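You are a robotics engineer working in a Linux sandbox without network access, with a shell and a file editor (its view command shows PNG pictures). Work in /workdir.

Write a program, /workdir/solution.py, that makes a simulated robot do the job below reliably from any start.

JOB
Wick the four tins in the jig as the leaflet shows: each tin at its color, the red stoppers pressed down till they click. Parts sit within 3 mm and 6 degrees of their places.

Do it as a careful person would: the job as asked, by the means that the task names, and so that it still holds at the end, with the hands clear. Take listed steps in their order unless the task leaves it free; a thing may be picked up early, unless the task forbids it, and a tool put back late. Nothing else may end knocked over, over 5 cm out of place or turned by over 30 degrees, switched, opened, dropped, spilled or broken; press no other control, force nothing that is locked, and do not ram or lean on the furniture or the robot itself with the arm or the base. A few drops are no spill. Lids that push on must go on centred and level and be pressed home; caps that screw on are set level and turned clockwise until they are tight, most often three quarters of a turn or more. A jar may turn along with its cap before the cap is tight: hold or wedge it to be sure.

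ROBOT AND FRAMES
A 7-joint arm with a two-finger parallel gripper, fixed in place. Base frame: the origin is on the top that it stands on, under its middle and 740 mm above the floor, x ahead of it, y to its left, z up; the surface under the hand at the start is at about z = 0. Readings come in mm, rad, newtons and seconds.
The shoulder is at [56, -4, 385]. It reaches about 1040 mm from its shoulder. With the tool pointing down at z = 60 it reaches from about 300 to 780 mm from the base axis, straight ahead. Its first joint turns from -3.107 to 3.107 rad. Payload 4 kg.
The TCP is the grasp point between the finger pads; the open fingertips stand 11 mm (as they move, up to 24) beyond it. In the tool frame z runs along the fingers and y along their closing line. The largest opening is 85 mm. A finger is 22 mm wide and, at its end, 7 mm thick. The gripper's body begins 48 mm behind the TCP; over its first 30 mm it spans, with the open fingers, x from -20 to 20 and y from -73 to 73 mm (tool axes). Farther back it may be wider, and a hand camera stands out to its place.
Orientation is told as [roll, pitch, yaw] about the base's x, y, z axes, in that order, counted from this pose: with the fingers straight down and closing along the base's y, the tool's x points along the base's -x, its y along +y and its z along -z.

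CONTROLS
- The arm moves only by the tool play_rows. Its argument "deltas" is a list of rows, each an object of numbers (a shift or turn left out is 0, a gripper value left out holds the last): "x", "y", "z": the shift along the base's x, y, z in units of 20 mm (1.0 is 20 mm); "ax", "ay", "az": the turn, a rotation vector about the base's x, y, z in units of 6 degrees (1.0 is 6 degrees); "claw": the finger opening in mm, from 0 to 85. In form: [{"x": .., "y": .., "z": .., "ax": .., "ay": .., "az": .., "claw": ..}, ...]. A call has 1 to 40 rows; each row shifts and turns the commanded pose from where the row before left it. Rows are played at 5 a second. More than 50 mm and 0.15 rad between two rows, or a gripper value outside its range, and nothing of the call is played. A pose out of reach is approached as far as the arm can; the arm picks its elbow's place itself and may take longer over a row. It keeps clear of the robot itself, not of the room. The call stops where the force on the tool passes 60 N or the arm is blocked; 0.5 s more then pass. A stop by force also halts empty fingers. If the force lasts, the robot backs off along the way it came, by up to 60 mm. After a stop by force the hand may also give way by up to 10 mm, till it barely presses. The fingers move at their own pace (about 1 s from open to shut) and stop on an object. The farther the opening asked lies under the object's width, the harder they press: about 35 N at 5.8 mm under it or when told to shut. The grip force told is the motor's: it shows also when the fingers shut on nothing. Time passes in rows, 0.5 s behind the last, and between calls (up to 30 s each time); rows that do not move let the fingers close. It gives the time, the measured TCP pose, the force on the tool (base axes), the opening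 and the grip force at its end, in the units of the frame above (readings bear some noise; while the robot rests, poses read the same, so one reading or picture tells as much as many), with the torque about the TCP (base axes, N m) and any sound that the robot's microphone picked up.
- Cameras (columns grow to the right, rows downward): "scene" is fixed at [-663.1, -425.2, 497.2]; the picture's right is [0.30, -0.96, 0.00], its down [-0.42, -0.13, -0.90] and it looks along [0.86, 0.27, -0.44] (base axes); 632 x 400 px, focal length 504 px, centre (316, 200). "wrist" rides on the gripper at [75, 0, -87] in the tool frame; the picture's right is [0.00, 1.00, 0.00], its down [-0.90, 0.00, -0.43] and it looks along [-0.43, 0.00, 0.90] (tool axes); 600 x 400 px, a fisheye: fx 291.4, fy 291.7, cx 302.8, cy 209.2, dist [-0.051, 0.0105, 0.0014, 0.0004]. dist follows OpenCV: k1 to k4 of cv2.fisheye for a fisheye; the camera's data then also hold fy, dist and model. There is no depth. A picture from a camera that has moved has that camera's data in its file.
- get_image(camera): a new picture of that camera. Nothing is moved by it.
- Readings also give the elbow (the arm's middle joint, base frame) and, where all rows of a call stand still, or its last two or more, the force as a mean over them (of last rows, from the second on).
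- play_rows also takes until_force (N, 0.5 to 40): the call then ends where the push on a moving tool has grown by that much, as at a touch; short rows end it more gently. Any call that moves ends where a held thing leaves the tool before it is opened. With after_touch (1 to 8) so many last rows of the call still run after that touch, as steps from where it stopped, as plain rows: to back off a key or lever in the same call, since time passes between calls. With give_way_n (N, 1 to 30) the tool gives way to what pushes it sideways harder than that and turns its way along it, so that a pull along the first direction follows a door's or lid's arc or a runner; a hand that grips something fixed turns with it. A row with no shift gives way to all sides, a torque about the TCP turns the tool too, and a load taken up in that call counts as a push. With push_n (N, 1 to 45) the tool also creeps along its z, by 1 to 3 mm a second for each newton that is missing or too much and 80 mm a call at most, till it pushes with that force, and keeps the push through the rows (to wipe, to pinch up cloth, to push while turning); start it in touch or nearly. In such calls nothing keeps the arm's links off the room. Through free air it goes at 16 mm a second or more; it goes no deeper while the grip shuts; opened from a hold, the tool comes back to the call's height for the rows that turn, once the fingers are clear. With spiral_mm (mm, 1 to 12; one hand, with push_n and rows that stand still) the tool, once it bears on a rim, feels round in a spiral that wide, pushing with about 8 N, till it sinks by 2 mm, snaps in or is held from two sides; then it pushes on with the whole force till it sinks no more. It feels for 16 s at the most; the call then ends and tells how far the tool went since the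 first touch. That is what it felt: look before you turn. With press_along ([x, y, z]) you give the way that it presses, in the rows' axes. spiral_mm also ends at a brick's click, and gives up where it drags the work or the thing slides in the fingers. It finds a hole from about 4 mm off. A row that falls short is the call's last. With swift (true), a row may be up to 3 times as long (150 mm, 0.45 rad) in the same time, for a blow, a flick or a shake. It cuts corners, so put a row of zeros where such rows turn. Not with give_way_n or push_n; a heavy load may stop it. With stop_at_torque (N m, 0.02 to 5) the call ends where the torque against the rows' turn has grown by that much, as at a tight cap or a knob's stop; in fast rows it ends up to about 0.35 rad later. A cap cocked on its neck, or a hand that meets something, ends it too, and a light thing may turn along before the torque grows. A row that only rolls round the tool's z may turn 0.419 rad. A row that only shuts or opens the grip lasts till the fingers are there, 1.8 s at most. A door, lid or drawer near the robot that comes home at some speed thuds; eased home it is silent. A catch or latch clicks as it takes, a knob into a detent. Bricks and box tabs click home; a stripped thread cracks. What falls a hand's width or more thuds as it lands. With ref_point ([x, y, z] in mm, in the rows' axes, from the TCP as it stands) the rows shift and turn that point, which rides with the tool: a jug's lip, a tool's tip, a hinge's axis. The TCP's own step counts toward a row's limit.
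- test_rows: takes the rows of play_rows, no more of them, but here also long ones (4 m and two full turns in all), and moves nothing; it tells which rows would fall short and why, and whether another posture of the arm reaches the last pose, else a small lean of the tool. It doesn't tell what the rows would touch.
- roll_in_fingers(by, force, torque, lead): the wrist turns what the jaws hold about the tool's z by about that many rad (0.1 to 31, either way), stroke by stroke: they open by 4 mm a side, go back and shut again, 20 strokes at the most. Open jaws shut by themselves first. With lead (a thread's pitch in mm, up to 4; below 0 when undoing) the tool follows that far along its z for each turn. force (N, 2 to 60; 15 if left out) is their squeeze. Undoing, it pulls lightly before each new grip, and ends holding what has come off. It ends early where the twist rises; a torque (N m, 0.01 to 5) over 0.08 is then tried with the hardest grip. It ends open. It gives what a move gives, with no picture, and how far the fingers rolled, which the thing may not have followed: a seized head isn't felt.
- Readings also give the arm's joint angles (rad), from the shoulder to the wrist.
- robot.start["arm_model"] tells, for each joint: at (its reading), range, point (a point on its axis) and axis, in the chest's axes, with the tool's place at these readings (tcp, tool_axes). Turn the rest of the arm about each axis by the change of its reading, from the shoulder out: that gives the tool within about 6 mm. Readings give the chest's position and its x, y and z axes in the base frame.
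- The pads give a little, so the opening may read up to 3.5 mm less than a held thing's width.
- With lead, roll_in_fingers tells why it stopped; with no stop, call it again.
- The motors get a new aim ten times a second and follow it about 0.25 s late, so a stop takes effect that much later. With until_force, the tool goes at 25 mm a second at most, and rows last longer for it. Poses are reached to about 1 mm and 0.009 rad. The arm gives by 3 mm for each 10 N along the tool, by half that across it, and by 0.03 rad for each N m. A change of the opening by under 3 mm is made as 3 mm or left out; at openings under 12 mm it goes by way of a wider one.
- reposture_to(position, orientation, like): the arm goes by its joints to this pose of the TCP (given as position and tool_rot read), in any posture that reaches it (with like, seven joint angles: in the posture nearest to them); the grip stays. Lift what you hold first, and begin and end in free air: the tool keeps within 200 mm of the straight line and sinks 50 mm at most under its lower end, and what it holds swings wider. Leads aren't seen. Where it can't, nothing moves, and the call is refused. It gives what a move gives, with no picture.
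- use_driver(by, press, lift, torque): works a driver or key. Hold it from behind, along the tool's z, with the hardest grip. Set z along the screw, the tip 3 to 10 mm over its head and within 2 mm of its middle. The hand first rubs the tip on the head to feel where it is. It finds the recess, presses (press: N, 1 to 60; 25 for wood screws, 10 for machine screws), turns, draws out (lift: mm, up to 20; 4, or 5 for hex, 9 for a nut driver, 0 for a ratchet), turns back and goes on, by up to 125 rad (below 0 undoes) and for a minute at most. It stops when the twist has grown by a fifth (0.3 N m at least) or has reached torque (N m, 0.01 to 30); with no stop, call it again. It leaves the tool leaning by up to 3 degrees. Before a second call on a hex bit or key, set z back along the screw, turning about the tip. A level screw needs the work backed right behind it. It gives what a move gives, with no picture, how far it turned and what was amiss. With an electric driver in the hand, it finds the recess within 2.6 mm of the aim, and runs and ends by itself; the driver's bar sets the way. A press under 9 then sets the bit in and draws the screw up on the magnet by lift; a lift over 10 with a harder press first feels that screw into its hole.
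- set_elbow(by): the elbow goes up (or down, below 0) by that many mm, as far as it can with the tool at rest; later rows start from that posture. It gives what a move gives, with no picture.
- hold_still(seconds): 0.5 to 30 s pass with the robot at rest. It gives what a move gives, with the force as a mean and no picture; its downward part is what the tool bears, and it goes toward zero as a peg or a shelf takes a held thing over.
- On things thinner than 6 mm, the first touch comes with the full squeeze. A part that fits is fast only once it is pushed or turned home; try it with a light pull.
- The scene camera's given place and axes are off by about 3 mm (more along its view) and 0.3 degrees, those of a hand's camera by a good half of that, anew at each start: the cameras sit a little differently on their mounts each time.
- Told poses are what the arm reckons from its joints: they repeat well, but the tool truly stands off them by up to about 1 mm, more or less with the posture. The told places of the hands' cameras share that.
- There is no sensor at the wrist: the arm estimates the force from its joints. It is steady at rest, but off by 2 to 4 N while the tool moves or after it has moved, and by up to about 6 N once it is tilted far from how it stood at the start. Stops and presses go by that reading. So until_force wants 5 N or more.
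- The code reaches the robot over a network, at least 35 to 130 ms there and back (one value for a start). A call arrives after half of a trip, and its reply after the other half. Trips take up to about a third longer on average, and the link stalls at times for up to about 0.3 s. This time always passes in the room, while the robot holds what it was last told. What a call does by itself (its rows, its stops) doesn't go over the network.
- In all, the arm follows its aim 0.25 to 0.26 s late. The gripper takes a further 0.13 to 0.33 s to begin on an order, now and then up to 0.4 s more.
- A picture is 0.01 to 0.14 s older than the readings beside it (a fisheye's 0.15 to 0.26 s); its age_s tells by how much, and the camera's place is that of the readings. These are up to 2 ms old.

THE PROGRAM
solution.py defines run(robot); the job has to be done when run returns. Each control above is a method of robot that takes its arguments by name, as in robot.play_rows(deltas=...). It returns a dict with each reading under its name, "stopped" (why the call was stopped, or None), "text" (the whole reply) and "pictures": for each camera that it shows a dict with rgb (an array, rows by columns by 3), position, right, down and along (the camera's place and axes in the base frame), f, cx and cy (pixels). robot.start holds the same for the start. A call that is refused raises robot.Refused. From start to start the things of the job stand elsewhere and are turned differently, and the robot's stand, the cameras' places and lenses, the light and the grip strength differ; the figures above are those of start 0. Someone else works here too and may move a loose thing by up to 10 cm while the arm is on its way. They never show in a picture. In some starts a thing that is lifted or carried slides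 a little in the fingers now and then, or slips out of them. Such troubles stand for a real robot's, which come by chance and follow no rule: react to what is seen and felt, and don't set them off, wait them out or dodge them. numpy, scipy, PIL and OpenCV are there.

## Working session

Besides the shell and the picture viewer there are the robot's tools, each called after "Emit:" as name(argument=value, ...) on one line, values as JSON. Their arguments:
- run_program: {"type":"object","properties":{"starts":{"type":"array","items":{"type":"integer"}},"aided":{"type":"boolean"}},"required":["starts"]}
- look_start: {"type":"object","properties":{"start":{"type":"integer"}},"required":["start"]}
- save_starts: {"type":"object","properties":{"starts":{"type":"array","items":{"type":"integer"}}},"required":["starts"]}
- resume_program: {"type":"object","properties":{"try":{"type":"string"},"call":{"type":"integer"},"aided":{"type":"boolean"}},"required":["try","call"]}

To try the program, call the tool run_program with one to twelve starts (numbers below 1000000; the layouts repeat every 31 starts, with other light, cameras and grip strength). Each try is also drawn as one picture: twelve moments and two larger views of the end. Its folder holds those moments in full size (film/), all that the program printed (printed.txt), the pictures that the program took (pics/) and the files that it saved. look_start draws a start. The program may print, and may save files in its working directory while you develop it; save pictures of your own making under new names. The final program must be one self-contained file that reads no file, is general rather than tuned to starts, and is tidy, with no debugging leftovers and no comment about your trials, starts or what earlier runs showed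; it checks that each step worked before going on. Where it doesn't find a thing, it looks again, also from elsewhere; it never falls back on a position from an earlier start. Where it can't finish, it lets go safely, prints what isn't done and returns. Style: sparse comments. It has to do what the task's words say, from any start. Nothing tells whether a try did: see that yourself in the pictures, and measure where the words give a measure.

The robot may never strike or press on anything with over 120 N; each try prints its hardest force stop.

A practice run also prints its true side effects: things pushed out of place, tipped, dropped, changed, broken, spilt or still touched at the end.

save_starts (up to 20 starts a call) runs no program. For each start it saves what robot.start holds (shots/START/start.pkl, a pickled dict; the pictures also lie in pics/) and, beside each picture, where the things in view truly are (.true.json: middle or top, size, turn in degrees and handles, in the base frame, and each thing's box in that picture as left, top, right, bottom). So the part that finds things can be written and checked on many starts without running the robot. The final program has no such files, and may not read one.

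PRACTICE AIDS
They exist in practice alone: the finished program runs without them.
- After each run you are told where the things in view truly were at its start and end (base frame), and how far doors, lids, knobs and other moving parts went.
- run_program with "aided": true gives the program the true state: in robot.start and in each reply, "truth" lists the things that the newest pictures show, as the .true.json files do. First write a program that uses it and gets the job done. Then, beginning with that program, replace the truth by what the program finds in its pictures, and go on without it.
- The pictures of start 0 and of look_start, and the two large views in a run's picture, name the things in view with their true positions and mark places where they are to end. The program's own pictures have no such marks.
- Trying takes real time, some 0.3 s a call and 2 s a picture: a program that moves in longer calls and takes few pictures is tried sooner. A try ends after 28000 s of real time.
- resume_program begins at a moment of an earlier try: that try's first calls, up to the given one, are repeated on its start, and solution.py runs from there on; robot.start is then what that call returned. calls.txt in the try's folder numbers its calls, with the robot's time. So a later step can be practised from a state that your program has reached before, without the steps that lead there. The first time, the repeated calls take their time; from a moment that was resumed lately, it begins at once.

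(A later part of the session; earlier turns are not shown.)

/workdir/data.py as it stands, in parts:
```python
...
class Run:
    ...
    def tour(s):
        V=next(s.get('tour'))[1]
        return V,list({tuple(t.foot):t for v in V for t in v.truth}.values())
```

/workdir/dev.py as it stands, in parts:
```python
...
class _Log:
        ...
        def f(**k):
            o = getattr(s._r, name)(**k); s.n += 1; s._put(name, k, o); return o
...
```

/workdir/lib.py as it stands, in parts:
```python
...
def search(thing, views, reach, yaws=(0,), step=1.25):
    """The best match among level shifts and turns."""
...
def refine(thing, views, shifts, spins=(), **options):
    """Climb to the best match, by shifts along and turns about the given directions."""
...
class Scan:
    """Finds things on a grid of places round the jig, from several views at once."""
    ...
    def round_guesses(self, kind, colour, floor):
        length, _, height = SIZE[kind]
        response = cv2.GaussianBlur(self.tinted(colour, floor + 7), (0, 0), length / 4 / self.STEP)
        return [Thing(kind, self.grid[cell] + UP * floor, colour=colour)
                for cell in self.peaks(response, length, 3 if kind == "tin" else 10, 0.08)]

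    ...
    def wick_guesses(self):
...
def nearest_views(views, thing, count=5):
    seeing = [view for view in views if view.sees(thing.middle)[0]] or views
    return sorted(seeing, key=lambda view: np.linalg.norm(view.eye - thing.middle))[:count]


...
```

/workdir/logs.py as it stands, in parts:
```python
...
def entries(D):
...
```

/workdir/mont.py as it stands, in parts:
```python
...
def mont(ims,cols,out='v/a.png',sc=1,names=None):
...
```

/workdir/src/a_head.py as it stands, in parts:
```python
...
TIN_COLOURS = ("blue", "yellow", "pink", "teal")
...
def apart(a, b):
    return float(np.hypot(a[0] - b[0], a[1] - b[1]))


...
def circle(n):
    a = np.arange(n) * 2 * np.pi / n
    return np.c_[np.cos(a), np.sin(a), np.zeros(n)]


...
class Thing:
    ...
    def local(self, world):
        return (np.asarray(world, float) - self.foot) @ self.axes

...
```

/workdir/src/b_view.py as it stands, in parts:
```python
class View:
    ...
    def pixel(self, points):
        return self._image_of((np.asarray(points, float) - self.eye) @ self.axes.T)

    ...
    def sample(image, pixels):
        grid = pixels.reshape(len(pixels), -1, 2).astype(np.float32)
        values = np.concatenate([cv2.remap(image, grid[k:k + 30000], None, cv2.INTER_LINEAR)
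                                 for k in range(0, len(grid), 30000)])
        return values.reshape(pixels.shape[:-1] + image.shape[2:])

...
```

```bash
cd /workdir && cat src/f_hand.py src/g_arm.py src/h_plan.py src/i_bench.py
```

```text
CAMERA_AT = np.array([74.7, 0.0, -87.5])
CAMERA_AXES = np.array([[0.0, 1.0, 0.0], [-0.9026, 0.0, -0.4305], [-0.4305, 0.0, 0.9026]])


def tip_depth(gap):
    """How far the fingertips stand beyond the TCP at this opening."""
    return np.sqrt(57.15 ** 2 - (gap / 2 - 6.0) ** 2) - 33.0


def box(xs, ys, zs):
    spans = np.array([xs, ys, zs], float)
    return spans.mean(1), abs(spans[:, 1] - spans[:, 0]) / 2


def finger_boxes(gap):
    """Middles and half sizes, in the tool frame, of the fingers and their links."""
    g, tip = gap / 2, tip_depth(gap)
    boxes = [box((-20, 20), (-38, 38), (-80, -48))]
    for s in (-1, 1):
        boxes += [box((-11, 11), (s * g, s * (g + 7.5)), (tip - 38, tip)),
                  box((-8, 8), (s * (g + 6), s * (g + 15)), (tip - 38, tip - 9)),
                  box((-19, 19), (s * (g + 2), s * (g + 22)), (tip - 58, tip - 38)),
                  box((-14, 14), (s * (g + 15), s * (g + 34)), (tip - 58, tip - 37)),
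                  box((-19, 19), (s * g * 0.45, s * (g * 0.3 + 62)), (-80, tip - 56))]
    return boxes


def hand_boxes(gap):
    return finger_boxes(gap) + [box((-40, 40), (-65, 65), (-110, -70)),
                                box((-47, 47), (-47, 47), (-330, -110)),
                                box((35, 108), (-24, 24), (-135, -76)),
                                box((-68, -35), (-26, 26), (-140, -70)),
                                box((35, 78), (-48, 48), (-185, -145))]


@dataclass(eq=False)
class Pose:
    tcp: np.ndarray
    axes: np.ndarray

    @classmethod
    def of(cls, tcp, yaw, tilt):
        """With a positive tilt the wrist leans to the camera's side."""
        return cls(tcp, turn(UP, yaw) @ turn(LEFT, -tilt) * [-1, 1, -1])

    @property
    def yaw(self):
        return bearing(self.axes[:, 1]) - 90

    @property
    def tilt(self):
        return np.degrees(np.arctan2(-self.axes[2, 0], -self.axes[2, 2]))

    @property
    def wrist(self):
        return self.tcp - WRIST_TO_TCP * self.axes[:, 2]

    def moved(self, shift):
        return Pose(self.tcp + shift, self.axes)

    def turned(self, angle):
        return Pose(self.tcp, turn(UP, angle) @ self.axes)

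    def at_height(self, z):
        return Pose(at_height(self.tcp, z), self.axes)

    def in_hand(self, thing):
        return replace(thing, foot=(thing.foot - self.tcp) @ self.axes, axes=self.axes.T @ thing.axes)

    def in_room(self, held):
        return replace(held, foot=self.tcp + self.axes @ held.foot, axes=self.axes @ held.axes)


class Arm:
    UPPER, LOWER, NEAREST, FARTHEST = 420.8, 314.4, 252.0, 718.0

    def __init__(self, robot):
        self.robot = robot
        model, chest = robot.start["arm_model"], np.array(robot.start["chest position"])
        self.shoulder = at_height(chest + model["point"][0], chest[2])
        self.mount = np.zeros(6)
        self.sounds = []
        self._read(robot.start)
        self.aim = self.pose

    def _read(self, reply):
        axes = Rotation.from_euler("xyz", reply["tool_rot"]).as_matrix() * [-1, 1, -1]
        self.pose = Pose(np.array(reply["position"], float), axes)
        self.gap = reply["finger_gap"]
        self.push = reply["contact_force"][2]
        self.last_joint = np.degrees(reply["joint angles"][-1])
        if reply.get("heard"):
            self.sounds.append(str(reply["heard"]))

    def joints(self, pose):
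        """The joint angles that keep the elbow over the line from shoulder to wrist."""
        out = pose.wrist - self.shoulder
        cosine = (out @ out - self.UPPER ** 2 - self.LOWER ** 2) / (2 * self.UPPER * self.LOWER)
        elbow = np.arccos(np.clip(cosine, -1, 1))
        base = np.arctan2(out[1], out[0])
        shoulder = (np.arctan2(np.hypot(out[0], out[1]), out[2])
                    - np.arctan2(self.LOWER * np.sin(elbow), self.UPPER + self.LOWER * np.cos(elbow)))
        hand = Rotation.from_euler("ZY", [base, shoulder + elbow]).as_matrix().T @ pose.axes
        roll = wrap(np.arctan2(hand[1, 2], hand[0, 2]), np.pi)
        bend = np.arctan2(hand[0, 2] * np.cos(roll) + hand[1, 2] * np.sin(roll), hand[2, 2])
        spin = np.arctan2(hand[1, 0] - hand[0, 1], hand[0, 0] + hand[1, 1]) - roll
        return np.degrees([base, shoulder, 0, elbow, -roll, bend, wrap(np.pi - spin, 2 * np.pi)])

    def pose_at(self, joints):
        base, shoulder, _, elbow, roll, bend, spin = joints
        upper = turn(UP, base) @ turn(LEFT, shoulder)
        lower = upper @ turn(LEFT, elbow)
        axes = lower @ turn(UP, -roll) @ turn(LEFT, bend) @ turn(UP, 180 - spin)
        return Pose(self.shoulder + (self.UPPER * upper + self.LOWER * lower + WRIST_TO_TCP * axes)[:, 2], axes)

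    def reaches(self, *poses):
        """Whether the arm can go through these poses without unwinding its wrist."""
        if any(apart(p.wrist, self.shoulder) < self.NEAREST
               or np.linalg.norm(p.wrist - self.shoulder) > self.FARTHEST for p in poses):
            return False
        wrist = np.array([self.joints(p)[4:] for p in poses])
        return bool((abs(wrist) < (85, 110, 160)).all() and np.ptp(wrist, axis=0).max() < 50)

    def within_reach(self, pose):
        out = pose.wrist - self.shoulder
        radius = np.hypot(out[0], out[1])
        allowed = np.clip(radius, self.NEAREST + 1, np.sqrt(self.FARTHEST ** 2 - out[2] ** 2) - 1)
        return pose.moved(at_height(out, 0) * (allowed / radius - 1))

    def nearest_reachable(self, pose):
        for change in sorted(range(-180, 180, 10), key=abs):
            turned = self.within_reach(pose.turned(change))
            if self.reaches(turned):
                return turned
        raise Trouble("the arm cannot get there")

    def follow(self, pose, step=30.0, **options):
        """Go straight to the pose; gives the reason if the arm stopped on the way."""
        start, shift = self.aim.tcp, pose.tcp - self.aim.tcp
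        spin = Rotation.from_matrix(pose.axes @ self.aim.axes.T).as_rotvec(degrees=True)
        count = min(40, int(max(np.linalg.norm(shift) / step, np.linalg.norm(spin) / 8)) + 1)
        row = dict(zip(("x", "y", "z", "ax", "ay", "az"), (np.r_[shift / 20, spin / 6] / count).tolist()))
        reply = self.robot.play_rows(deltas=[row] * count, **options)
        self._read(reply)
        stop = reply["stopped"] or ("out of reach" if "out of reach" in reply["text"] else None)
        if stop and "row's line" in stop:
            self.aim = Pose(start + unit(shift) * ((self.pose.tcp - start) @ unit(shift)), pose.axes)
        else:
            self.aim = self.pose if stop else pose
        return stop

    def move(self, pose, **options):
        stop = self.follow(pose, **options)
        if stop:
            raise Trouble(f"the arm stopped ({stop})")

    def rise(self, z):
        """Go straight up; where the robot's own body is in the way, go round it."""
        if self.aim.tcp[2] < z - 1:
            stop = self.follow(self.within_reach(self.aim.at_height(z)))
            if stop == "out of reach":
                self.follow(self.aim.moved(20 * unit(at_height(self.aim.tcp - self.shoulder, 0))))
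                stop = self.follow(self.within_reach(self.aim.at_height(z)))
            if stop:
                raise Trouble(f"the arm stopped ({stop})")

    def swing(self, pose):
        try:
            reply = self.robot.reposture_to(
                position=pose.tcp.tolist(), like=np.radians(self.joints(pose)).tolist(),
                orientation=Rotation.from_matrix(pose.axes * [-1, 1, -1]).as_euler("xyz").tolist())
        except self.robot.Refused as refusal:
            raise Trouble(f"the arm cannot get there ({refusal})") from None
        self._read(reply)
        self.aim = pose
        if reply["stopped"] or np.linalg.norm(self.pose.tcp - pose.tcp) > 5:
            self.aim = self.pose
            raise Trouble(f"the arm stopped ({reply['stopped']})")

    def press(self, most_force):
        """Push down harder and harder till a click is heard, then ease off."""
        start, heard = self.aim, len(self.sounds)
        # A loaded arm springs outward, so the push slants inward.
        way = -UP - at_height(start.tcp - self.shoulder, 0) / 1200
        for depth in np.arange(3.0, 36.0, 2.5):
            stop = self.follow(start.moved(way * depth), step=1.5)
            sunk = start.tcp[2] - self.pose.tcp[2]
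            if stop or len(self.sounds) > heard or self.push > most_force or sunk > 5:
                break
        self.follow(start, step=3)

    def set_claw(self, opening):
        self._read(self.robot.play_rows(deltas=[{"claw": float(opening)}]))

    def look(self):
        self._read(self.robot.hold_still(seconds=0.5))
        return View(self.robot.get_image(camera="wrist")["pictures"]["wrist"], self.gap, self.mount)


# Height of the grip on a thing, how far behind the fingertips it lies, width there, and squeeze.
GRIPS = {"tin": (33.0, 10.0, 58.1, 3.1), "wick": (64.0, 9.0, 2.4, 2.4),
         "bar": (8.5, 5.0, 16.0, 5.0), "stopper": (8.0, 4.5, 16.0, 16.0)}
ROOMY, TIGHT = 8.0, 1.2


@dataclass(eq=False)
class Grip:
    pose: Pose
    held: Thing
    width: float
    opening: float
    cost: float


def sheet(xs, ys, z, step):
    spans = [np.linspace(a, b, int((b - a) / step) + 2) for a, b in (xs, ys)]
    return np.array([[x, y, z] for x, y in itertools.product(*spans)])


def tube(radius, heights, count):
    return np.vstack([circle(count) * radius + UP * z for z in heights])


@cache
def skin(kind):
    """Points over the parts of a thing that the hand could meet."""
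    if kind == "stand":
        edge = rectangle((208, 348), 8)[0] + [16, 46, 0]
        return np.vstack([sheet((-88, 120), (-128, 220), 100, 12), *(edge + UP * z for z in range(10, 101, 15)),
                          tube(62, range(100, 450, 12), 32) + [60, 0, 0],
                          tube(37, range(100, 450, 12), 16) + [-57, 175, 0]])
    if kind == "jig":
        half = np.array(JIG_SIZE) / 2
        top = sheet((-half[0], half[0]), (JIG_SHIFT - half[1], JIG_SHIFT + half[1]), JIG_TOP, 4)
        solid = np.hypot(top[:, :1] - POCKET_X, top[:, 1:2]).min(1) > POCKET_R
        tab = sheet((half[0], half[0] + 22), (-12, 12), 6, 4)
        return np.vstack([top[solid], tab, tab * [-1, 1, 1]])
    length, width, height = SIZE[kind]
    if kind == "wick":
        return np.vstack([tube(length / 2, [1], 16), tube(1.5, np.linspace(0, height, 20), 4)])
    if kind in ("tin", "stopper"):
        return tube(length / 2, np.linspace(0, height, int(height / 5) + 1), int(length))
    face = sheet((-length / 2, length / 2), (-width / 2, width / 2), 0, 3 + width / 80)
    if kind == "leaflet":
        sides, down = face[abs(face[:, 0]) > length / 2 - 1], turn(AHEAD, LEAFLET_LEAN) @ -UP
        return np.vstack([face, *(sides + down * depth for depth in range(12, 260, 12))])
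    return np.vstack([face, face + UP * height])


def clearance(pose, width, opening, obstacles, held=None, enough=ROOMY):
    """The least room round the hand while its fingers go between two openings."""
    tip = tip_depth(width)
    boxes = [box((-11, 11), (-opening / 2 - 7.5, opening / 2 + 7.5), (tip - 38, tip)), *hand_boxes(opening)]
    if held:
        points = held.world(skin(held.kind))
        boxes.append(box(*zip(points.min(0), points.max(0))))
    middles, halves = map(np.array, zip(*boxes))
    body = middles[:, 2] < -48
    halves = halves + 2.0 * body[:, None]
    lowest = pose.tcp[2] + middles @ pose.axes[2] - halves @ abs(pose.axes[2])
    local = (obstacles - pose.tcp) @ pose.axes
    near = (local > (middles - halves).min(0) - enough) & (local < (middles + halves).max(0) + enough)
    outside = (abs(local[near.all(1), None] - middles) - halves).max(2)
    return min(outside.min(initial=enough), lowest[body].min())


def grips_on(thing):
    """Ways to take a thing so that a turn about the closing line sets it upright, best first."""
    height, depth, width, _ = GRIPS[thing.kind]
    upright = thing.lean < 8
    if thing.kind == "bar":
        yaws = [thing.yaw, thing.yaw + 180] if abs(thing.axes[2, 1]) < 0.4 else []
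        ways = list(itertools.product(yaws, (0, -15, 15), (0, -22, 22), [width], (13, 7)))
        ways += itertools.product((thing.yaw + 90, thing.yaw - 90), (0, -6, 6), (0, -4, 4), [80.0], [13])
    else:
        yaws = np.arange(0, 360, 7.5) if upright else bearing(thing.axes[:, 2]) + np.array([0, 180])
        ways = itertools.product(yaws, [0], (0, -4, 4), [width], (20,) if width < 5 else (13, 7))
    point = thing.world(UP * height) if upright or thing.kind == "wick" else thing.middle
    floor = max(0.0, thing.world(skin(thing.kind))[:, 2].min())
    options = [(0.12 * abs(tilt) + 0.3 * abs(skew) + np.sqrt(abs(offset)) + 3 * (across > 70) + 2 * (play < 10),
                tilt, yaw, skew, offset, across, play)
               for (yaw, skew, offset, across, play), tilt in itertools.product(ways, range(-52, 53, 4))]
    for cost, tilt, yaw, skew, offset, across, play in sorted(options):
        pose, tip = Pose.of(point + turn(UP, yaw)[:, 0] * offset, yaw + skew, tilt), tip_depth(across)
        shift = pose.axes[:, 2] * (depth - tip)
        corner = point[2] + shift[2] + tip * pose.axes[2, 2] - 11 * abs(pose.axes[2, 0])
        pose = pose.moved(shift + UP * max(0.0, floor + 2.2 - corner))
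        held = pose.turned(-skew).in_hand(thing)
        yield Grip(pose, held, across, min(85.0, across + play + 0.45 * abs(skew)), cost)


def pose_to_set(held, seat, yaw):
    """The tool pose that stands the held thing upright on its seat."""
    pose = Pose.of(seat.foot, yaw, np.degrees(np.arctan2(-held.axes[0, 2], -held.axes[2, 2])))
    if seat.kind == "bar":
        pose = pose.turned(wrap(seat.yaw - pose.in_room(held).yaw, 180))
    return pose.moved(-pose.axes @ held.foot)


def carry_height(pose, held):
    """The TCP height at which the held thing passes over everything on the table."""
    lowest = pose.in_room(held).world(skin(held.kind))[:, 2].min()
    return max(TRAVEL_Z, pose.tcp[2] - lowest + CARRY_Z)


def release_opening(width):
    return min(85.0, width + 12)


def plan_setting(arm, held, width, seat, obstacles, last_joint):
    """The best pose to set a held thing down, and its cost."""
    best = None, np.inf
    for yaw in np.arange(0, 360, 180 if seat.kind == "bar" else 15):
        pose = pose_to_set(held, seat, seat.yaw + yaw)
        if abs(pose.tilt) < 60 and arm.reaches(pose, pose.at_height(carry_height(pose, held))):
            room = clearance(pose, width, release_opening(width), obstacles)
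            cost = ROOMY - room + 0.04 * abs(pose.tilt) + 0.004 * abs(arm.joints(pose)[6] - last_joint)
            if room > TIGHT and cost < best[1]:
                best = pose, cost
    return best


def plan_grip(arm, thing, seat, obstacles, seat_obstacles, failed=()):
    """The best grip that both takes the thing and can set it on the seat."""
    best, settings = None, {}
    for grip in grips_on(thing):
        if best and grip.cost >= best.cost:
            break
        pose, held = grip.pose, grip.held
        if any(apart(pose.tcp, p.tcp) < 20 and np.linalg.norm(pose.axes - p.axes) < 0.2 for p in failed):
            continue
        if not arm.reaches(pose, pose.at_height(carry_height(pose, held))):
            continue
        room = clearance(pose, grip.width, grip.opening, obstacles)
        if room < TIGHT:
            continue
        key = grip.width, round(held.axes[0, 2], 2), round(held.foot[0] / 10)
        if key not in settings:
            settings[key] = plan_setting(arm, held, grip.width, seat, seat_obstacles, 0)[1]
        cost = grip.cost + ROOMY - room + settings[key] + 0.004 * abs(arm.joints(pose)[6])
        if cost < (best.cost if best else np.inf):
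            best = replace(grip, cost=cost)
    return best


# Where the hand looks from, in the jig's frame: x, y, height, heading and tilt.
STATIONS = ((0, 20, 240, -70, 5), (-280, 0, 240, -60, 5), (-110, -100, 175, 0, 0), (-300, -110, 230, 70, 5),
            (-210, 50, 220, 90, 10), (0, -90, 190, 90, 0), (250, 60, 230, 90, 5), (300, -110, 230, 110, 0),
            (100, -100, 175, 180, 0), (280, 20, 240, -110, 5))


class Bench:
    """What stands where on the table."""

    def __init__(self, arm):
        self.arm = arm
        self.jig = None
        self.colours = []
        self.fixed = [Thing("stand", np.zeros(3))]
        self.loose = []
        self.stacks = [{} for _ in POCKET_X]

    def things(self):
        return self.fixed + self.loose + [thing for stack in self.stacks for thing in stack.values()]

    def obstacles(self, *ignored):
        return np.vstack([thing.world(skin(thing.kind)) for thing in self.things() if thing not in ignored])

    def seat(self, kind, pocket):
        return Thing(kind, self.jig.world([POCKET_X[pocket], 0, SEAT_Z[kind]]), turn(UP, self.jig.yaw + 90),
                     self.colours[pocket] if kind == "tin" else "")

    def free_spot(self, thing):
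        """A clear place on the table, in easy reach and not far from the thing."""
        spots = self.jig.world(sheet((-380, 380), (-170, 180), 0, 15))
        room = cKDTree(self.obstacles(thing)[:, :2]).query(spots[:, :2])[0]
        radius = np.linalg.norm((spots - self.arm.shoulder)[:, :2], axis=1)
        merit = (np.minimum(room, 85) - np.maximum(abs(radius - 470) - 150, 0)
                 - 0.02 * np.linalg.norm(spots - thing.foot, axis=1))
        return Thing("spot", spots[merit.argmax()])

    def look_from(self, pose):
        self.arm.travel(self.arm.nearest_reachable(pose))
        return self.arm.look()

    def look_round(self):
        """Two views, from either side of where the hand is."""
        middle, views = self.arm.aim, []
        for side in (-45, 45):
            self.arm.move(self.arm.within_reach(middle.moved(side * middle.axes[:, 1])))
            views.append(self.arm.look())
        return views

    def search_jig(self):
        self.jig = find_jig(self.arm.look())
        for radius, side in itertools.product((330, 450), (35, 0, -40, 70, -80)):
            if self.jig:
                return
            place = at_height(self.arm.shoulder + turn(UP, side)[:, 0] * radius, 300)
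            self.jig = find_jig(self.look_from(Pose(place, side + 25, -8)))
        if not self.jig:
            raise Trouble("the jig was not found")

    def tour(self):
        self.arm.rise(TRAVEL_Z)
        self.arm.set_claw(85)
        poses = [self.arm.nearest_reachable(Pose(self.jig.world([x, y, z]), self.jig.yaw + heading, tilt))
                 for x, y, z, heading, tilt in STATIONS]
        poses.sort(key=lambda pose: self.arm.joints(pose)[6], reverse=bool(self.arm.last_joint > 0))
        views = []
        for pose in poses:
            with suppress(Trouble):
                views.append(self.look_from(pose))
        return views
```

```bash
cd /workdir && cat t_aid.py dev.py build.py data.py x_scan.py logs.py mont.py x_trace.py x_plan.py
```

```text
def T_things():
    out=[]
    for t in _L.truth:
        k=t['name'].split()[-1]
        if k in GRIPS:
            th=Thing(k,np.array([*t['centre'][:2],t['centre'][2]-np.ceil(SIZE[k][2]/2)]),turn(UP,t['yaw']),t['name'].split()[0] if k=='tin' else ''); th.t=t; out.append(th)
    return out
def T_near(th):
    c=[t for t in T_things() if t.kind==th.kind and t.colour==th.colour]
    return min(c,key=lambda t:np.linalg.norm(t.foot-th.foot)) if c else None
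def tag(*a): _L._put('tag',{'tag':a},{})
def run(robot):
    arm=Arm(robot); B=Bench(arm); seen={}
    look=arm.look
    def look2():
        v=look()
        for t in T_things(): seen[tuple(t.foot)]=t
        return v
    arm.look=look2
    B.search_jig(); tag('tour'); V=B.tour()
    B.jig,arm.mount,e=calibrate(V,B.jig); jig=B.jig; tag('cal',jig.foot,jig.yaw,arm.mount)
    print('jig',jig.foot.round(1),round(jig.yaw,2),len(V),round(e,2))
    B.colours=list(HUES); B.loose=list(seen.values())
    B.fixed+=[jig,Thing('rest',jig.world([15,-115,0]),jig.axes),Thing('leaflet',jig.world([0,-207-75,130]),jig.axes@turn((1,0,0),-60))]
    def fit(kind,k):
        seat=B.seat(kind,k)
        def plan(th): return plan_grip(arm,th,seat,B.obstacles(th),B.obstacles(th,*B.stacks[k].values()))
        opts=[(g,t) for t in B.loose if t.kind==kind and t.colour==seat.colour and t.t['tilt']<8 and (g:=plan(t))]
        if not opts: raise Trouble('no plan')
        g,th=min(opts,key=lambda o:o[0].cost)
        for n in range(4):
            hover=g.pose.at_height(125); arm.travel(hover); arm.set_claw(85); tag('pre',kind,k); B.look_round()
            t2=T_near(th)
            if apart(t2.foot,th.foot)<2:
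                arm.set_claw(g.opening); arm.move(hover)
                s=arm.follow(g.pose,step=5,until_force=12)
                if s: print(kind,k,'descent',s,arm.tcp.round())
                tag('at',kind,k); arm.look(); t2=T_near(th)
                if apart(t2.foot,th.foot)<2: break
                print('late',end=' ')
            print('moved',kind,k,th.foot,t2.foot); B.loose.remove(th); B.loose.append(t2); th=t2; g=plan(th)
            if g is None: raise Trouble('no plan')
        arm.set_claw(g.width-GRIPS[kind][3]); gap0=arm.gap; held=g.held; B.loose.remove(th)
        def chk(w):
            tag(w,kind,k); arm.look(); ex=arm.aim.in_room(held); t2=T_near(ex); d=(t2.middle-ex.middle)@arm.aim.axes
            if abs(d).max()>1.8 or t2.t['tilt']>1 or abs(arm.gap-gap0)>1.6: print(w,kind,k,'slid',d.round(1),t2.t['tilt'],gap0,arm.gap,arm.sounds[-1:])
            return t2,d
        try:
            chk('shut')
            pose,_=plan_setting(arm,held,g.width,seat,B.obstacles(*B.stacks[k].values()),arm.last_joint)
            H=carry_height(pose,held); arm.rise(H); chk('lift')
            up={'tin':22,'wick':48,'bar':52,'stopper':40}[kind]
            arm.travel(pose.moved(UP*up),H); t2,d=chk('over')
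            if abs(d).max()>25: raise Trouble('lost')
        except Trouble as e:
            tag('lost',kind,k); arm.set_claw(85); arm.look(); print('LOST at',arm.tcp.round(),arm.sounds[-2:]); seen.clear(); tag('tour'); B.tour()
            B.loose=[t for t in seen.values() if not any(t.kind in s and apart(s[t.kind].foot,t.foot)<8 for s in B.stacks)]
            print([(t.t['centre'],t.t['tilt']) for t in B.loose if t.kind==kind]); raise
        if abs(d).max()>1.8: held=replace(held,foot=held.foot+d); pose=pose_to_set(held,seat,pose.yaw); arm.move(pose.moved(UP*up))
        n=len(arm.sounds)
        s=arm.follow(pose.moved(-UP*5),step=2.5,until_force=6); dz=arm.tcp[2]-pose.tcp[2]
        if abs(dz)>2 or not s: print(kind,k,'set dz',round(dz,1),'tilt',round(pose.tilt),bool(s))
        if kind=='stopper':
            w='a'
            if len(arm.sounds)==n: arm.press(21); w='b'
            if len(arm.sounds)==n:
                arm.set_claw(28); top=Pose(seat.foot+UP*13,pose.yaw,pose.tilt); top=top.moved(-top.axes@[11*np.clip(pose.tilt/8,-1,1),0,tip_depth(7)])
                arm.move(top.moved(UP*4)); arm.set_claw(7); w='c'; arm.move(top.moved(UP*.5)); arm.press(48); arm.move(top.moved(UP*5))
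            print(w,*arm.sounds[n:],end='; ')
        tag('set',kind,k); arm.look()
        arm.set_claw(release_opening(g.width)); arm.rise(130); arm.set_claw(85); tag('post',kind,k); B.look_round()
        t2=T_near(seat); B.stacks[k][kind]=seat
        if np.linalg.norm(t2.foot-seat.foot)>2 or t2.t['tilt']>1: print('BAD',kind,k,(t2.foot-seat.foot).round(1),t2.t['tilt'])
    for kind in GRIPS:
        for k in range(4):
            if len(B.stacks[k])<list(GRIPS).index(kind): continue
            for n in range(2):
                try: fit(kind,k); break
                except Trouble as e: print(kind,k,e)
    arm.rise(250)


import pickle as _pk
class _Log:
    def __init__(s, robot):
        s._r = robot; s.start = robot.start; s.Refused = robot.Refused; s.n = 0
        s._f = open('log.pkl', 'wb'); s._put('start', {}, robot.start)
    def _put(s, name, k, o):
        o = dict(o); o['pictures'] = {c: {a: b for a, b in p.items() if a != 'rgb'} for c, p in o.get('pictures', {}).items()}
        _pk.dump((name, k, o), s._f); s._f.flush()
        if o.get('truth') is not None: s.truth = o['truth']
    def __getattr__(s, name):
        if name == 'truth': return None
        def f(**k):
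            o = getattr(s._r, name)(**k); s.n += 1; s._put(name, k, o); return o
        return f
_run = run
def run(robot):
    global _L
    _L = _Log(robot)
    _run(_L)
import glob,sys,re
src=''.join(open(f).read() for f in sorted(glob.glob('src/*.py')))
open('lib.py','w').write(src)
if sys.argv[1:]==['final']:
    open('solution.py','w').write(''.join(l for l in src.splitlines(True) if not l.rstrip().endswith('#DBG')).rstrip()+'\n')
elif sys.argv[1:]!=['lib']:
    open('solution.py','w').write(src+''.join(open(f).read() for f in sys.argv[1:])+open('dev.py').read())
from logs import *; from lib import *
RUNS=['009_start1','009_start5']+['011_start%d'%s for s in (0,2,3,4,7,8,10,12,17,22)]
def thing_of(t):
    k=t['name'].split()[-1]
    if k not in SIZE or k=='leaflet': return None
    th=Thing(k,np.array([*t['centre'][:2],t['centre'][2]-np.ceil(SIZE[k][2]/2)]),turn(UP,t['yaw']),t['name'].split()[0] if k=='tin' else ''); th.t=t; return th
def things(truth): return [t for t in map(thing_of,truth or []) if t]
class Run:
    def __init__(s,D):
        s.D=D; s.E=E=entries('runs/'+D); s.start=E[0][2]; s.groups=[]; s.Refused=KeyError
        for n,k,o in E:
            if 'finger_gap' in o: last=o
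            if n=='tag':
                if k['tag'][0]=='cal': s.jig=jig_at(*k['tag'][1][:2],k['tag'][2]); s.mount=k['tag'][3]
                s.groups.append((k['tag'],[]))
            elif 'file' in o and s.groups: s.groups[-1][1].append((o,last))
    def get(s,name,kind=None):
        for tag,G in s.groups:
            if tag[0]==name and (kind is None or tag[1]==kind) and G:
                V=[]
                for o,last in G:
                    v=View(pic(o),last['finger_gap'],s.mount); v.truth=things(o.get('truth')); v.gap=last['finger_gap']
                    v.pose=Pose(np.array(last['position']),Rotation.from_euler('xyz',last['tool_rot']).as_matrix()*[-1,1,-1]); V.append(v)
                yield tag,V
    def tour(s):
        V=next(s.get('tour'))[1]
        return V,list({tuple(t.foot):t for v in V for t in v.truth}.values())
from data import *; import time,sys
for D in sys.argv[1:] or RUNS:
    r=Run(D); V,T=r.tour(); t0=time.time(); S=Scan(V,r.jig)
    L=S.leaflet(); L2=refine(L,V,np.eye(3),np.eye(3))
    print(D,'leaf',r.jig.local(L.foot).round(),round(L.score,2),r.jig.local(L2.foot).round(),round(L2.lean,1),round(L2.score,2),end=' ')
    def fit(g,reach,yaws=(0,)):
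        W=nearest_views(V,g); return refine(search(g,W,reach,yaws),W,[AHEAD,LEFT]+[UP]*(g.kind=='wick'),[UP] if len(yaws)>1 else [])
    rest=max((fit(g,6,range(-4,5,1)) for g in S.board_guesses('rest',0,[r.jig])),key=lambda t:t.score); print('rest',r.jig.local(rest.foot).round(),round(rest.score,2))
    G={'tin':[(g,fit(g,20)) for c in TIN_COLOURS for g in S.round_guesses('tin',c,0)],'stopper':[(g,fit(g,5)) for g in S.round_guesses('stopper','red',0)],
       'bar':[(g,fit(g,6,(-6,-3,0,3,6))) for g in S.board_guesses('bar',0,[r.jig,rest])],'wick':[(g,fit(g,2.5)) for g in S.wick_guesses()]}
    o=''
    for k,F in G.items():
        ok=[(g,f) for g,f in F if any(t.kind==k and apart(t.foot,f.foot)<2.5 and t.colour in('',f.colour) for t in T)]; no=[f for g,f in F if not any(f is b for a,b in ok)]
        o+='  %s %d min %.2f off %d bad %.2f%s |'%(k,len(ok),min(f.score for g,f in ok),max(apart(g.foot,f.foot) for g,f in ok),max([f.score for f in no]+[0]),' rank %d'%max(F.index(x) for x in ok) if k!='tin' else '')
    print(o,round(time.time()-t0))
import pickle,glob,cv2,numpy as np,os
def entries(D):
    f=open(D+'/log.pkl','rb');out=[]
    while True:
        try: out.append(pickle.load(f))
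        except EOFError: break
    fs=iter(sorted(glob.glob(D+'/pics/*_wrist.png'),key=lambda s:int(os.path.basename(s).split('_')[0])))
    for n,k,o in out:
        if 'wrist' in o.get('pictures',{}): o['file']=next(fs)
    return out
def pic(o):
    return dict(o['pictures']['wrist'],rgb=cv2.imread(o['file'])[:,:,::-1].copy())
def views(D,mount=np.zeros(6)):
    from lib import View
    V=[]
    for i,(n,k,o) in enumerate(entries(D)):
        if 'finger_gap' in o: last=o
        if 'file' in o:
            v=View(pic(o),last['finger_gap'],mount); v.truth=o.get('truth'); v.last=last; v.call=i; V.append(v)
    return V
def bgr(v,g=1): return np.ascontiguousarray((255*(v.rgb[:,:,::-1]/255)**g).astype(np.uint8))
import sys,cv2,numpy as np
def mont(ims,cols,out='v/a.png',sc=1,names=None):
    ims=[cv2.resize(i,None,fx=sc,fy=sc,interpolation=cv2.INTER_CUBIC if sc>1 else cv2.INTER_AREA) for i in ims]
    ims=[i if i.ndim==3 else np.dstack([i]*3) for i in ims]
    h=max(i.shape[0] for i in ims);w=max(i.shape[1] for i in ims);rows=-(-len(ims)//cols)
    M=np.zeros((rows*h,cols*w,3),np.uint8)
    for k,i in enumerate(ims):
        M[k//cols*h:k//cols*h+i.shape[0],k%cols*w:k%cols*w+i.shape[1]]=i
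        cv2.putText(M,str(names[k] if names else k),(k%cols*w+3,k//cols*h+14),0,.5,(0,255,0),1)
    cv2.imwrite(out,M)
if __name__=='__main__':
    fs=sys.argv[3:]
    mont([cv2.imread(f) for f in fs],int(sys.argv[1]),sc=float(sys.argv[2]),names=[f.split('/')[-1][:-4] for f in fs])
import sys; from logs import *
D,kind,k=sys.argv[1],sys.argv[2],int(sys.argv[3]); on=False
E=entries('runs/'+D)
from lib import *
for n,a,o in E:
    if n=='tag' and a['tag'][0]=='cal': jig=jig_at(*a['tag'][1][:2],a['tag'][2]); c=jig.world([POCKET_X[k],0,0]); print(c.round(1))
for n,a,o in E:
    if n=='tag':
        t=a['tag']; on=len(t)==3 and t[1:]==(kind,k) and t[0] in sys.argv[4:]
        if on: print(t)
    elif on:
        if n=='get_image': print('   ',[(t['name'][-4:],[int(x) for x in t['centre']],int(t['yaw']),t['tilt']) for t in o['truth'] if apart(t['centre'],c)<15])
        else: print(n[:4],len(a.get('deltas',[])),a.get('until_force',''),a.get('deltas',[{}])[0].get('claw',''),o['time_s'],o['position'],np.degrees(o['tool_rot']).round(1),o['contact_force'],o['finger_gap'],o.get('heard',''),(o['stopped'] or '')[:150])
from data import *; import time,sys
for D in sys.argv[1:] or RUNS:
    r=Run(D); arm=Arm(r); jig=r.jig; P=[t for t in r.tour()[1] if t.kind in GRIPS]
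    fixed=[jig,Thing('stand',np.zeros(3)),Thing('rest',jig.world([15,-115,0]),jig.axes),Thing('leaflet',jig.world([0,-207-75,130]),jig.axes@turn((1,0,0),-60))]
    done=[];out=[];t0=time.time()
    for kind in GRIPS:
        for k,th in enumerate(sorted([p for p in P if p.kind==kind],key=lambda p:list(TIN_COLOURS).index(p.colour) if kind=='tin' else -apart(p.foot,(60,0)))):
            P.remove(th); seat=Thing(kind,jig.world([POCKET_X[k],0,SEAT_Z[kind]]),turn(UP,jig.yaw+90))
            if kind=='bar':
                ob=np.vstack([o.world(skin(o.kind)) for o in fixed+P+done]); ob2=np.vstack([o.world(skin(o.kind)) for o in fixed+P+done if apart(o.foot,seat.foot)>5])
                for st in (seat,Thing('spot',np.array([350,-250,0.]))):
                    g=plan_grip(arm,th,st,ob,ob2)
                    out.append(('NONE' if g is None else 't%d y%d o%d c%.1f'%(g.pose.tilt,g.pose.yaw,g.opening,clearance(g.pose,g.width,g.opening,ob)) if g.cost>.6 else '.'))
                    if g: break
            done.append(seat)
    print(D,round(time.time()-t0),out)
```

View /workdir/start0/pics/000_scene.png

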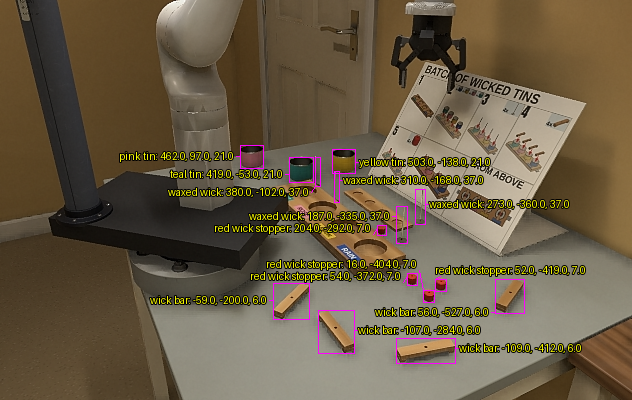

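```bash
cd /workdir && cat > x1.py <<'E'
from data import *; from mont import mont; import sys
ims=[]
for D in ['011_start0','011_start2','011_start3','011_start7']:
    r=Run(D); V,T=r.tour(); S=Scan(V,r.jig)
    st=[]
    for v in V:
        px=v.pixel(S.grid); im=v.sample(v.balanced,px); im[v.sample(v.clear,px)<.99]=np.nan; st.append(im)
    M=np.nan_to_num(np.nanmedian(st,0))
    M=np.ascontiguousarray(np.clip(M,0,255).astype(np.uint8)[:,:,::-1])
    def P(p):
        l=r.jig.local(p); return int((l[0]+470)/2),int((l[1]+380)/2)
    for c in TIN_COLOURS:
        for g in S.round_guesses('tin',c,0): cv2.putText(M,c[0],P(g.foot),0,.4,(0,0,255))
    for t in T:
        if t.kind=='tin': cv2.circle(M,P(t.foot),15,(0,255,0))
    print(D,[(t.colour,r.jig.local(t.foot).round()) for t in T if t.kind=='tin'])
    for g in S.wick_guesses():
        W=nearest_views(V,g); f=refine(search(g,W,2.5),W,np.eye(3))
        if f.score>.3: print('  wick',r.jig.local(f.foot).round(),round(g.score,2),round(f.score,2),round(min(apart(t.foot,f.foot) for t in T if t.kind=='wick'),1))
    ims.append(M)
mont(ims,2,sc=1.4)
E
python3 build.py lib && python3 x1.py 2>&1 | grep -v Warn
```

```text
  M=np.nan_to_num(np.nanmedian(st,0))
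011_start0 [('teal', array([250., -50.,   0.])), ('pink', array([386.,  26.,   0.])), ('yellow', array([ 249., -169.,    0.])), ('blue', array([311., 136.,   0.]))]
  wick [-115.  -86.   -0.] 0.63 0.65 1.1
  wick [ -71. -165.   -0.] 0.61 0.64 0.9
  wick [186. -58.  -1.] 0.58 0.62 1.2
  wick [ 91. -55.   0.] 0.43 0.53 0.6
  wick [-105. -374.   -1.] 0.33 0.3 213.0
011_start2 [('teal', array([ 237., -132.,    0.])), ('pink', array([345., 153.,   0.])), ('yellow', array([255., -43.,   0.])), ('blue', array([212., 130.,   0.]))]
  wick [-88. -78.  -0.] 0.56 0.62 1.7
  wick [ -81. -126.   -0.] 0.46 0.54 1.1
  wick [136. -60.   0.] 0.45 0.55 0.6
  wick [  75. -118.    5.] 0.42 0.62 1.2
011_start3 [('teal', array([ 216., -122.,    0.])), ('pink', array([396., -33.,   0.])), ('yellow', array([308., -19.,   0.])), ('blue', array([163., 186.,   0.]))]
  wick [-158. -138.    0.] 0.63 0.65 1.0
  wick [  46. -170.   -0.] 0.6 0.62 1.2
  wick [ -4. -56.  -0.] 0.47 0.49 0.3
  wick [ 140. -113.   -0.] 0.43 0.57 0.5
  wick [ -57. -374.    3.] 0.3 0.3 228.3
  wick [-217.  -65.    4.] 0.28 0.54 94.4
  wick [-223. -180.    5.] 0.26 0.49 77.9
011_start7 [('teal', array([152., -84.,   0.])), ('pink', array([394.,  44.,   0.])), ('yellow', array([346., -56.,   0.])), ('blue', array([281.,  93.,   0.]))]
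  wick [ 25. -74.  -0.] 0.67 0.71 0.7
  wick [254. -67.  -0.] 0.55 0.65 1.4
  wick [-47. -64.  -0.] 0.5 0.6 0.9
  wick [  28. -171.    0.] 0.46 0.53 1.7
  wick [-211.  -86.    5.] 0.27 0.51 165.4
```

View /workdir/v/a.png

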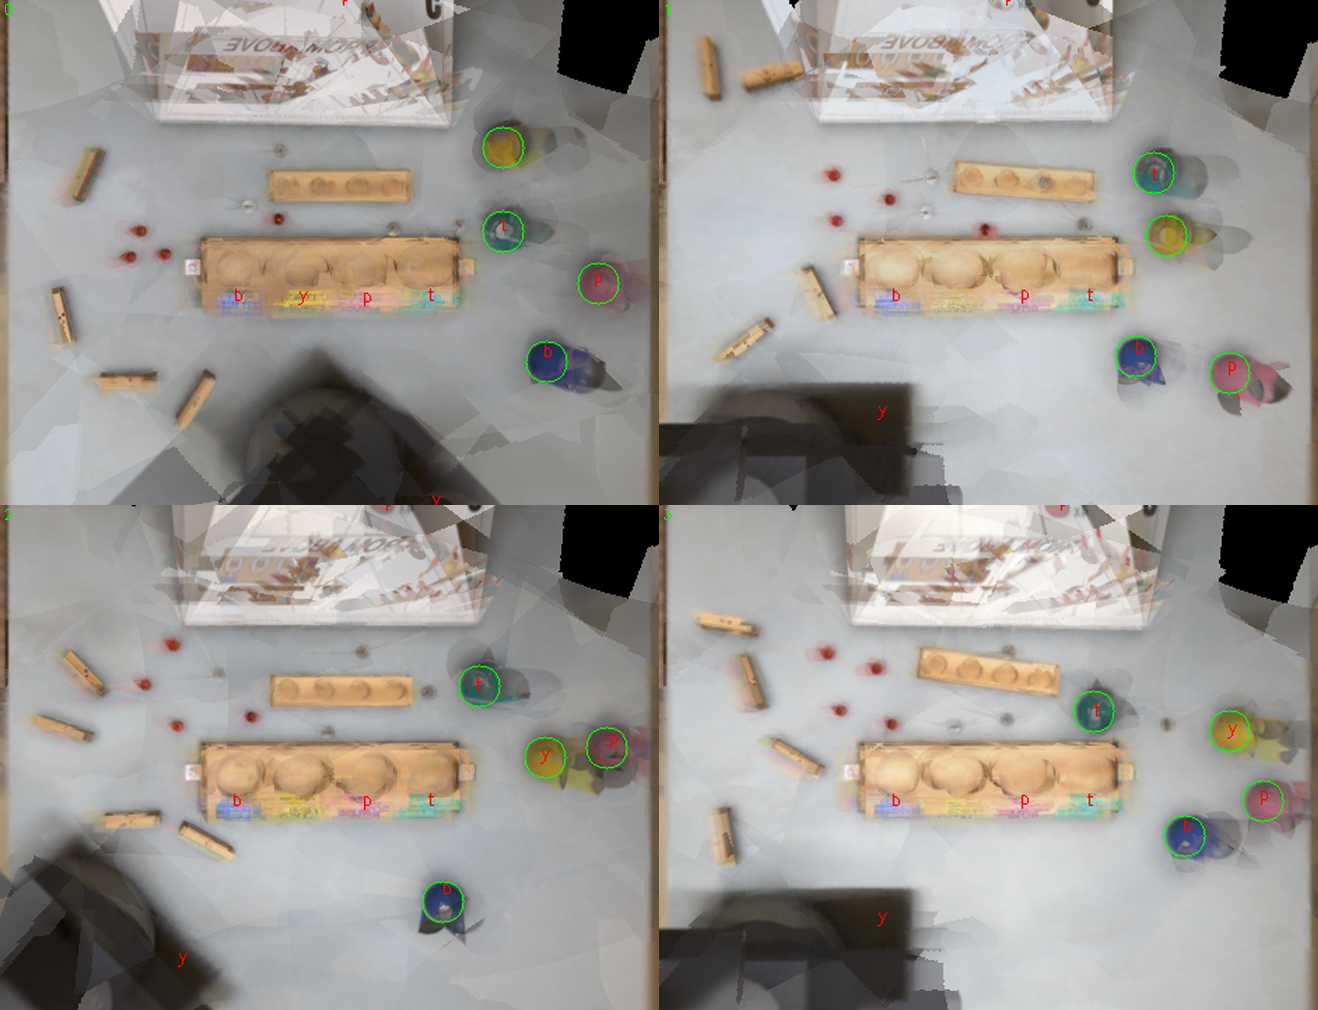

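```bash
cd /workdir && cat > x1.py <<'E'
from logs import *
import glob
for D in sorted(glob.glob('runs/009*')+glob.glob('runs/01*')):
    try: E=entries(D)
    except Exception as e: print(D,e); continue
    for i,(n,k,o) in enumerate(E):
        if 'left the tool' in str(o.get('stopped')):
            print(D,i)
            for n,k,o in E[i-6:i+6]:
                if n=='tag': print(k)
                elif n=='get_image': print('   ',[(t['name'],t['centre'],t['tilt']) for t in o['truth'] if 'waxed' in t['name']])
                else: print(n,len(k.get('deltas',[])),k.get('deltas',[{}])[0],o['time_s'],o['position'],o['finger_gap'],o.get('heard'),o['stopped'])
E
python3 x1.py; python3 - <<'E'
import sys; sys.path.insert(0,'/workdir')
from logs import *
E=entries('/workdir/runs/011_start0')
print(E[0][2]['truth'][:3]); print([ (n,list(o)) for n,k,o in E[1:6]]); print(E[-1][2]['text'])
E
```

```text
runs/009_start5 364
hold_still 0 {} 370.3 [398.4, 296.5, 78.7] 22.2 None None
    [('waxed wick', [232.0, 165.0, 49.0], 0), ('waxed wick', [398.0, 296.0, 37.0], 0), ('waxed wick', [233.0, 75.0, 49.0], 0), ('waxed wick', [233.0, 253.0, 49.0], 0)]
play_rows 1 {'claw': 0.0} 371.8 [398.5, 296.5, 78.6] 2.3 None None
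{'tag': ('shut', 'wick', 3)}
hold_still 0 {} 372.9 [398.5, 296.5, 78.6] 2.3 None None
    [('waxed wick', [232.0, 165.0, 49.0], 0), ('waxed wick', [398.0, 296.0, 37.0], 0), ('waxed wick', [233.0, 75.0, 49.0], 0), ('waxed wick', [233.0, 253.0, 49.0], 0)]
play_rows 5 {'x': 0.0, 'y': 0.0, 'z': 1.35, 'ax': 0.0, 'ay': 0.0, 'az': 0.0} 374.6 [397.7, 296.2, 212.3] 0.0 None stopped in row 5: the held thing left the tool; the commanded pose is now the measured one
{'tag': ('lost', 'wick', 3)}
play_rows 1 {'claw': 85.0} 376.7 [398.0, 296.5, 212.7] 85.0 None None
hold_still 0 {} 377.8 [398.0, 296.5, 212.7] 85.0 None None
    [('waxed wick', [232.0, 165.0, 49.0], 0), ('waxed wick', [399.0, 297.0, 37.0], 0), ('waxed wick', [233.0, 75.0, 49.0], 0), ('waxed wick', [233.0, 253.0, 49.0], 0)]
{'tag': ('tour',)}
[{'name': 'teal tin', 'centre': [419.0, -53.0, 21.0], 'size': [59.0, 59.0, 42.0], 'yaw': -142.0, 'tilt': 0, 'foot_top_z': [0.0, 42.0]}, {'name': 'waxed wick', 'centre': [380.0, -102.0, 37.0], 'size': [20.0, 20.0, 74.0], 'yaw': 75.0, 'tilt': 0, 'foot_top_z': [0.0, 74.0]}, {'name': 'wick bar', 'centre': [-59.0, -200.0, 6.0], 'size': [80.0, 16.0, 12.0], 'yaw': 167.0, 'tilt': 0, 'foot_top_z': [0.0, 12.0]}]
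[('hold_still', ['stopped', 'text', 'time_s', 'position', 'tool_rot', 'contact_force', 'mean force', 'moment', 'finger_gap', 'grip_force', 'joint angles', 'elbow', 'chest position', 'chest axes', 'truth', 'pictures']), ('get_image', ['stopped', 'text', 'taken', 'truth', 'pictures', 'file']), ('reposture_to', ['stopped', 'text', 'time_s', 'position', 'tool_rot', 'contact_force', 'moment', 'finger_gap', 'grip_force', 'joint angles', 'elbow', 'chest position', 'chest axes', 'truth', 'pictures']), ('hold_still', ['stopped', 'text', 'time_s', 'position', 'tool_rot', 'contact_force', 'mean force', 'moment', 'finger_gap', 'grip_force', 'joint angles', 'elbow', 'chest position', 'chest axes', 'truth', 'pictures']), ('get_image', ['stopped', 'text', 'taken', 'truth', 'pictures', 'file'])]
time_s: 810.6
position: [316.1, -141.5, 250.1]
tool_rot: [0.0, -0.066, -2.881]
contact_force: [-1.2, 1.1, 0.5]
moment: [-0.09, -0.18, -0.02]
finger_gap: 85.1
grip_force: 0.0
joint angles: [-0.524, 0.241, -0.073, 2.175, 0.087, 0.78, 0.649]
elbow: [143.9, -55.1, 794.0]
joints allow a turn about the tool's z of: [5.411, -3.84]
chest position: [-0.1, -0.0, 384.8]
chest axes: [[1.0, 0.0, 0.0], [0.0, 1.0, 0.0], [0.0, 0.0, 1.0]]
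```

```bash
cd /workdir && grep -h -H "slid\|set dz\|BAD" runs/009*/printed.txt runs/011*/printed.txt | sed 's/runs.//; s/.printed.txt//' | cut -c1-120; cat x_eval2.py; python3 x_eval2.py 2>&1 | tail -30
```

```text
009_start1:tin 0 set dz -1.3 tilt 4 stopped in row 11: t [-0.2  1.5  0.7]
009_start1:over tin 3 slid [ 1.1 -0.2  1. ] 0 58.4 57.6 []
009_start1:over bar 0 slid [-0.1 -0.1 -3. ] 0 16.0 16.0 []
009_start1:lift bar 3 slid [-0.7  2.   0.4] 0 80.8 80.8 []
009_start5:over bar 0 slid [ 0.  -0.7  2. ] 0 16.0 16.0 []
009_start5:bar 2 set dz 1.9 tilt 24 stopped in row 23: t [-0.2 -0.8  0.5]
009_start5:bar 3 set dz 1.3 tilt 0 stopped in row 23: t [-0.5 -0.9  1.5]
009_start5:over stopper 0 slid [-0.1  0.1  2.1] 0 13.7 13.7 []
009_start5:c ['snap'] 3 8.5; c ['snap'] 6 9.8; BAD stopper 1 [0.6 3.7 0. ] 2
009_start5:b ['snap'] 1 -0.6; c ['snap'] 2 9.4; BAD stopper 3 [ 1.5 -2.3  0. ] 5
011_start12:tin 1 set dz 6.4 tilt 20 True
011_start22:lift tin 0 slid [0.1 0.  2. ] 0 58.5 58.5 []
011_start7:[17 1.5 0.2]b snap; lift stopper 1 slid [-0.8 -0.6  2.4] 0 14.1 14.1 ['snap']
from data import *; import time,sys,pickle; from mont import mont
R={}; ims=[]
for D in RUNS:
    r=Run(D); ref={}
    for name in ('at','shut','lift','over'):
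        for tag,V in r.get(name):
            kind=tag[1]; V=V[:1]; v=V[0]; P=v.pose
            t=min((t for t in v.truth if t.kind==kind),key=lambda t:np.linalg.norm(t.middle-P.tcp),default=None)
            if t is None or apart(t.middle,P.tcp)>35: continue
            X=turn(UP,P.yaw)
            if name=='at':
                g=search(replace(t,foot=t.foot+[2,-1,0]),V,5); a=b=refine(g,V,[AHEAD,LEFT],[UP] if kind=='bar' else [])
                h=P.in_hand(a); h.foot[1]=0; ref[tag[1:]]=h
                e=(a.middle-t.middle)@X; R.setdefault((name,kind),[]).append([*e[:2],a.score])
            else:
                g=P.in_room(ref[tag[1:]])
                a=refine(g,V,X.T[:2],[UP] if kind=='bar' else [])
                b=refine(a,V,X.T,[UP,X[:,1]] if kind=='bar' else [X[:,1]])
                R.setdefault((name,kind),[]).append([*((a.middle-g.middle)@X)[:2],a.score,*((b.middle-g.middle)@X),b.lean,b.score,*((t.middle-g.middle)@X)])
            if name=='over' and tag[2]==1 and D in RUNS[1:7]:
                im=cv2.resize(bgr(v,.7)[130:330,220:390],None,fx=1.7,fy=1.7,interpolation=cv2.INTER_CUBIC); w=b.world(outline(b,v.eye)[0])
                for p,s in zip(v.pixel(w),v.sees(w)): cv2.circle(im,tuple(((p-[220,130]+.5)*1.7).astype(int)),0,(0,255,0) if s else (255,0,0),2)
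                ims.append(im)
np.set_printoptions(precision=1,suppress=True,linewidth=200,formatter={'float':lambda x:'%5.2f'%x})
for k,v in sorted(R.items(),key=lambda k:k[0][1]):
    if k[0]!='shut': v=np.array(v); print(k,len(v)); print('  mean',v.mean(0)); print('  min ',v.min(0)); print('  max ',v.max(0))
mont([ims[i] for k in (2,3) for i in range(k,len(ims),4)][:12],6)
  min  [-0.63 -1.37  0.35 -0.33 -1.38 -9.40  0.18  0.38 -1.72 -0.97 -1.30]
  max  [ 0.74  0.89  0.49  7.18  0.99 -0.18  7.07  0.54  0.93  0.65  0.60]
('over', 'stopper') 29
  mean [ 0.30  0.25  0.40  2.56  0.26 -3.46  3.77  0.44 -0.27  0.02 -0.38]
  min  [-0.32 -1.12  0.34 -0.10 -0.98 -7.38  0.20  0.37 -1.96 -0.62 -0.90]
  max  [ 1.47  1.06  0.47  5.44  1.05  0.32  8.11  0.50  0.74  0.46  0.31]
('at', 'tin') 48
  mean [ 0.69  0.55  0.63]
  min  [-0.34 -0.44  0.52]
  max  [ 1.85  1.64  0.69]
('lift', 'tin') 48
  mean [ 0.13  0.38  0.63  0.43  0.37 -0.52  1.08  0.64 -0.69 -0.17  0.06]
  min  [-1.28 -0.48  0.54 -0.28 -0.44 -2.29  0.03  0.59 -2.29 -1.33 -1.39]
  max  [ 1.06  1.33  0.67  1.78  1.41  0.53  1.82  0.68  0.69  1.10  0.71]
('over', 'tin') 48
  mean [-0.15  0.44  0.62  0.02  0.43 -0.28  0.88  0.63 -0.66 -0.14 -0.08]
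  min  [-1.33 -0.23  0.55 -1.05 -0.29 -2.47  0.03  0.58 -2.73 -1.24 -1.90]
  max  [ 0.94  1.12  0.66  1.18  1.11  0.91  1.55  0.67  0.89  1.02  0.70]
('at', 'wick') 49
  mean [ 0.21  0.40  0.64]
  min  [-1.29 -0.30  0.44]
  max  [ 1.40  1.29  0.78]
('lift', 'wick') 48
  mean [-0.01  0.25  0.53 -0.56  0.25  0.75  0.90  0.54 -0.33 -0.08  0.17]
  min  [-1.02 -0.54  0.34 -3.34 -0.54 -4.02  0.00  0.34 -1.91 -1.02 -0.30]
  max  [ 1.14  1.47  0.70  2.73  1.51  5.00  5.84  0.71  0.93  0.95  0.80]
('over', 'wick') 48
  mean [ 0.22  0.24  0.51  0.43  0.25 -1.39  1.15  0.52 -0.24 -0.09  0.15]
  min  [-0.50 -0.73  0.32 -7.68 -0.73 -8.43  0.02  0.32 -1.35 -1.08 -0.30]
  max  [ 1.10  1.04  0.67  2.46  1.04  0.18 16.64  0.67  0.99  0.66  0.70]
```

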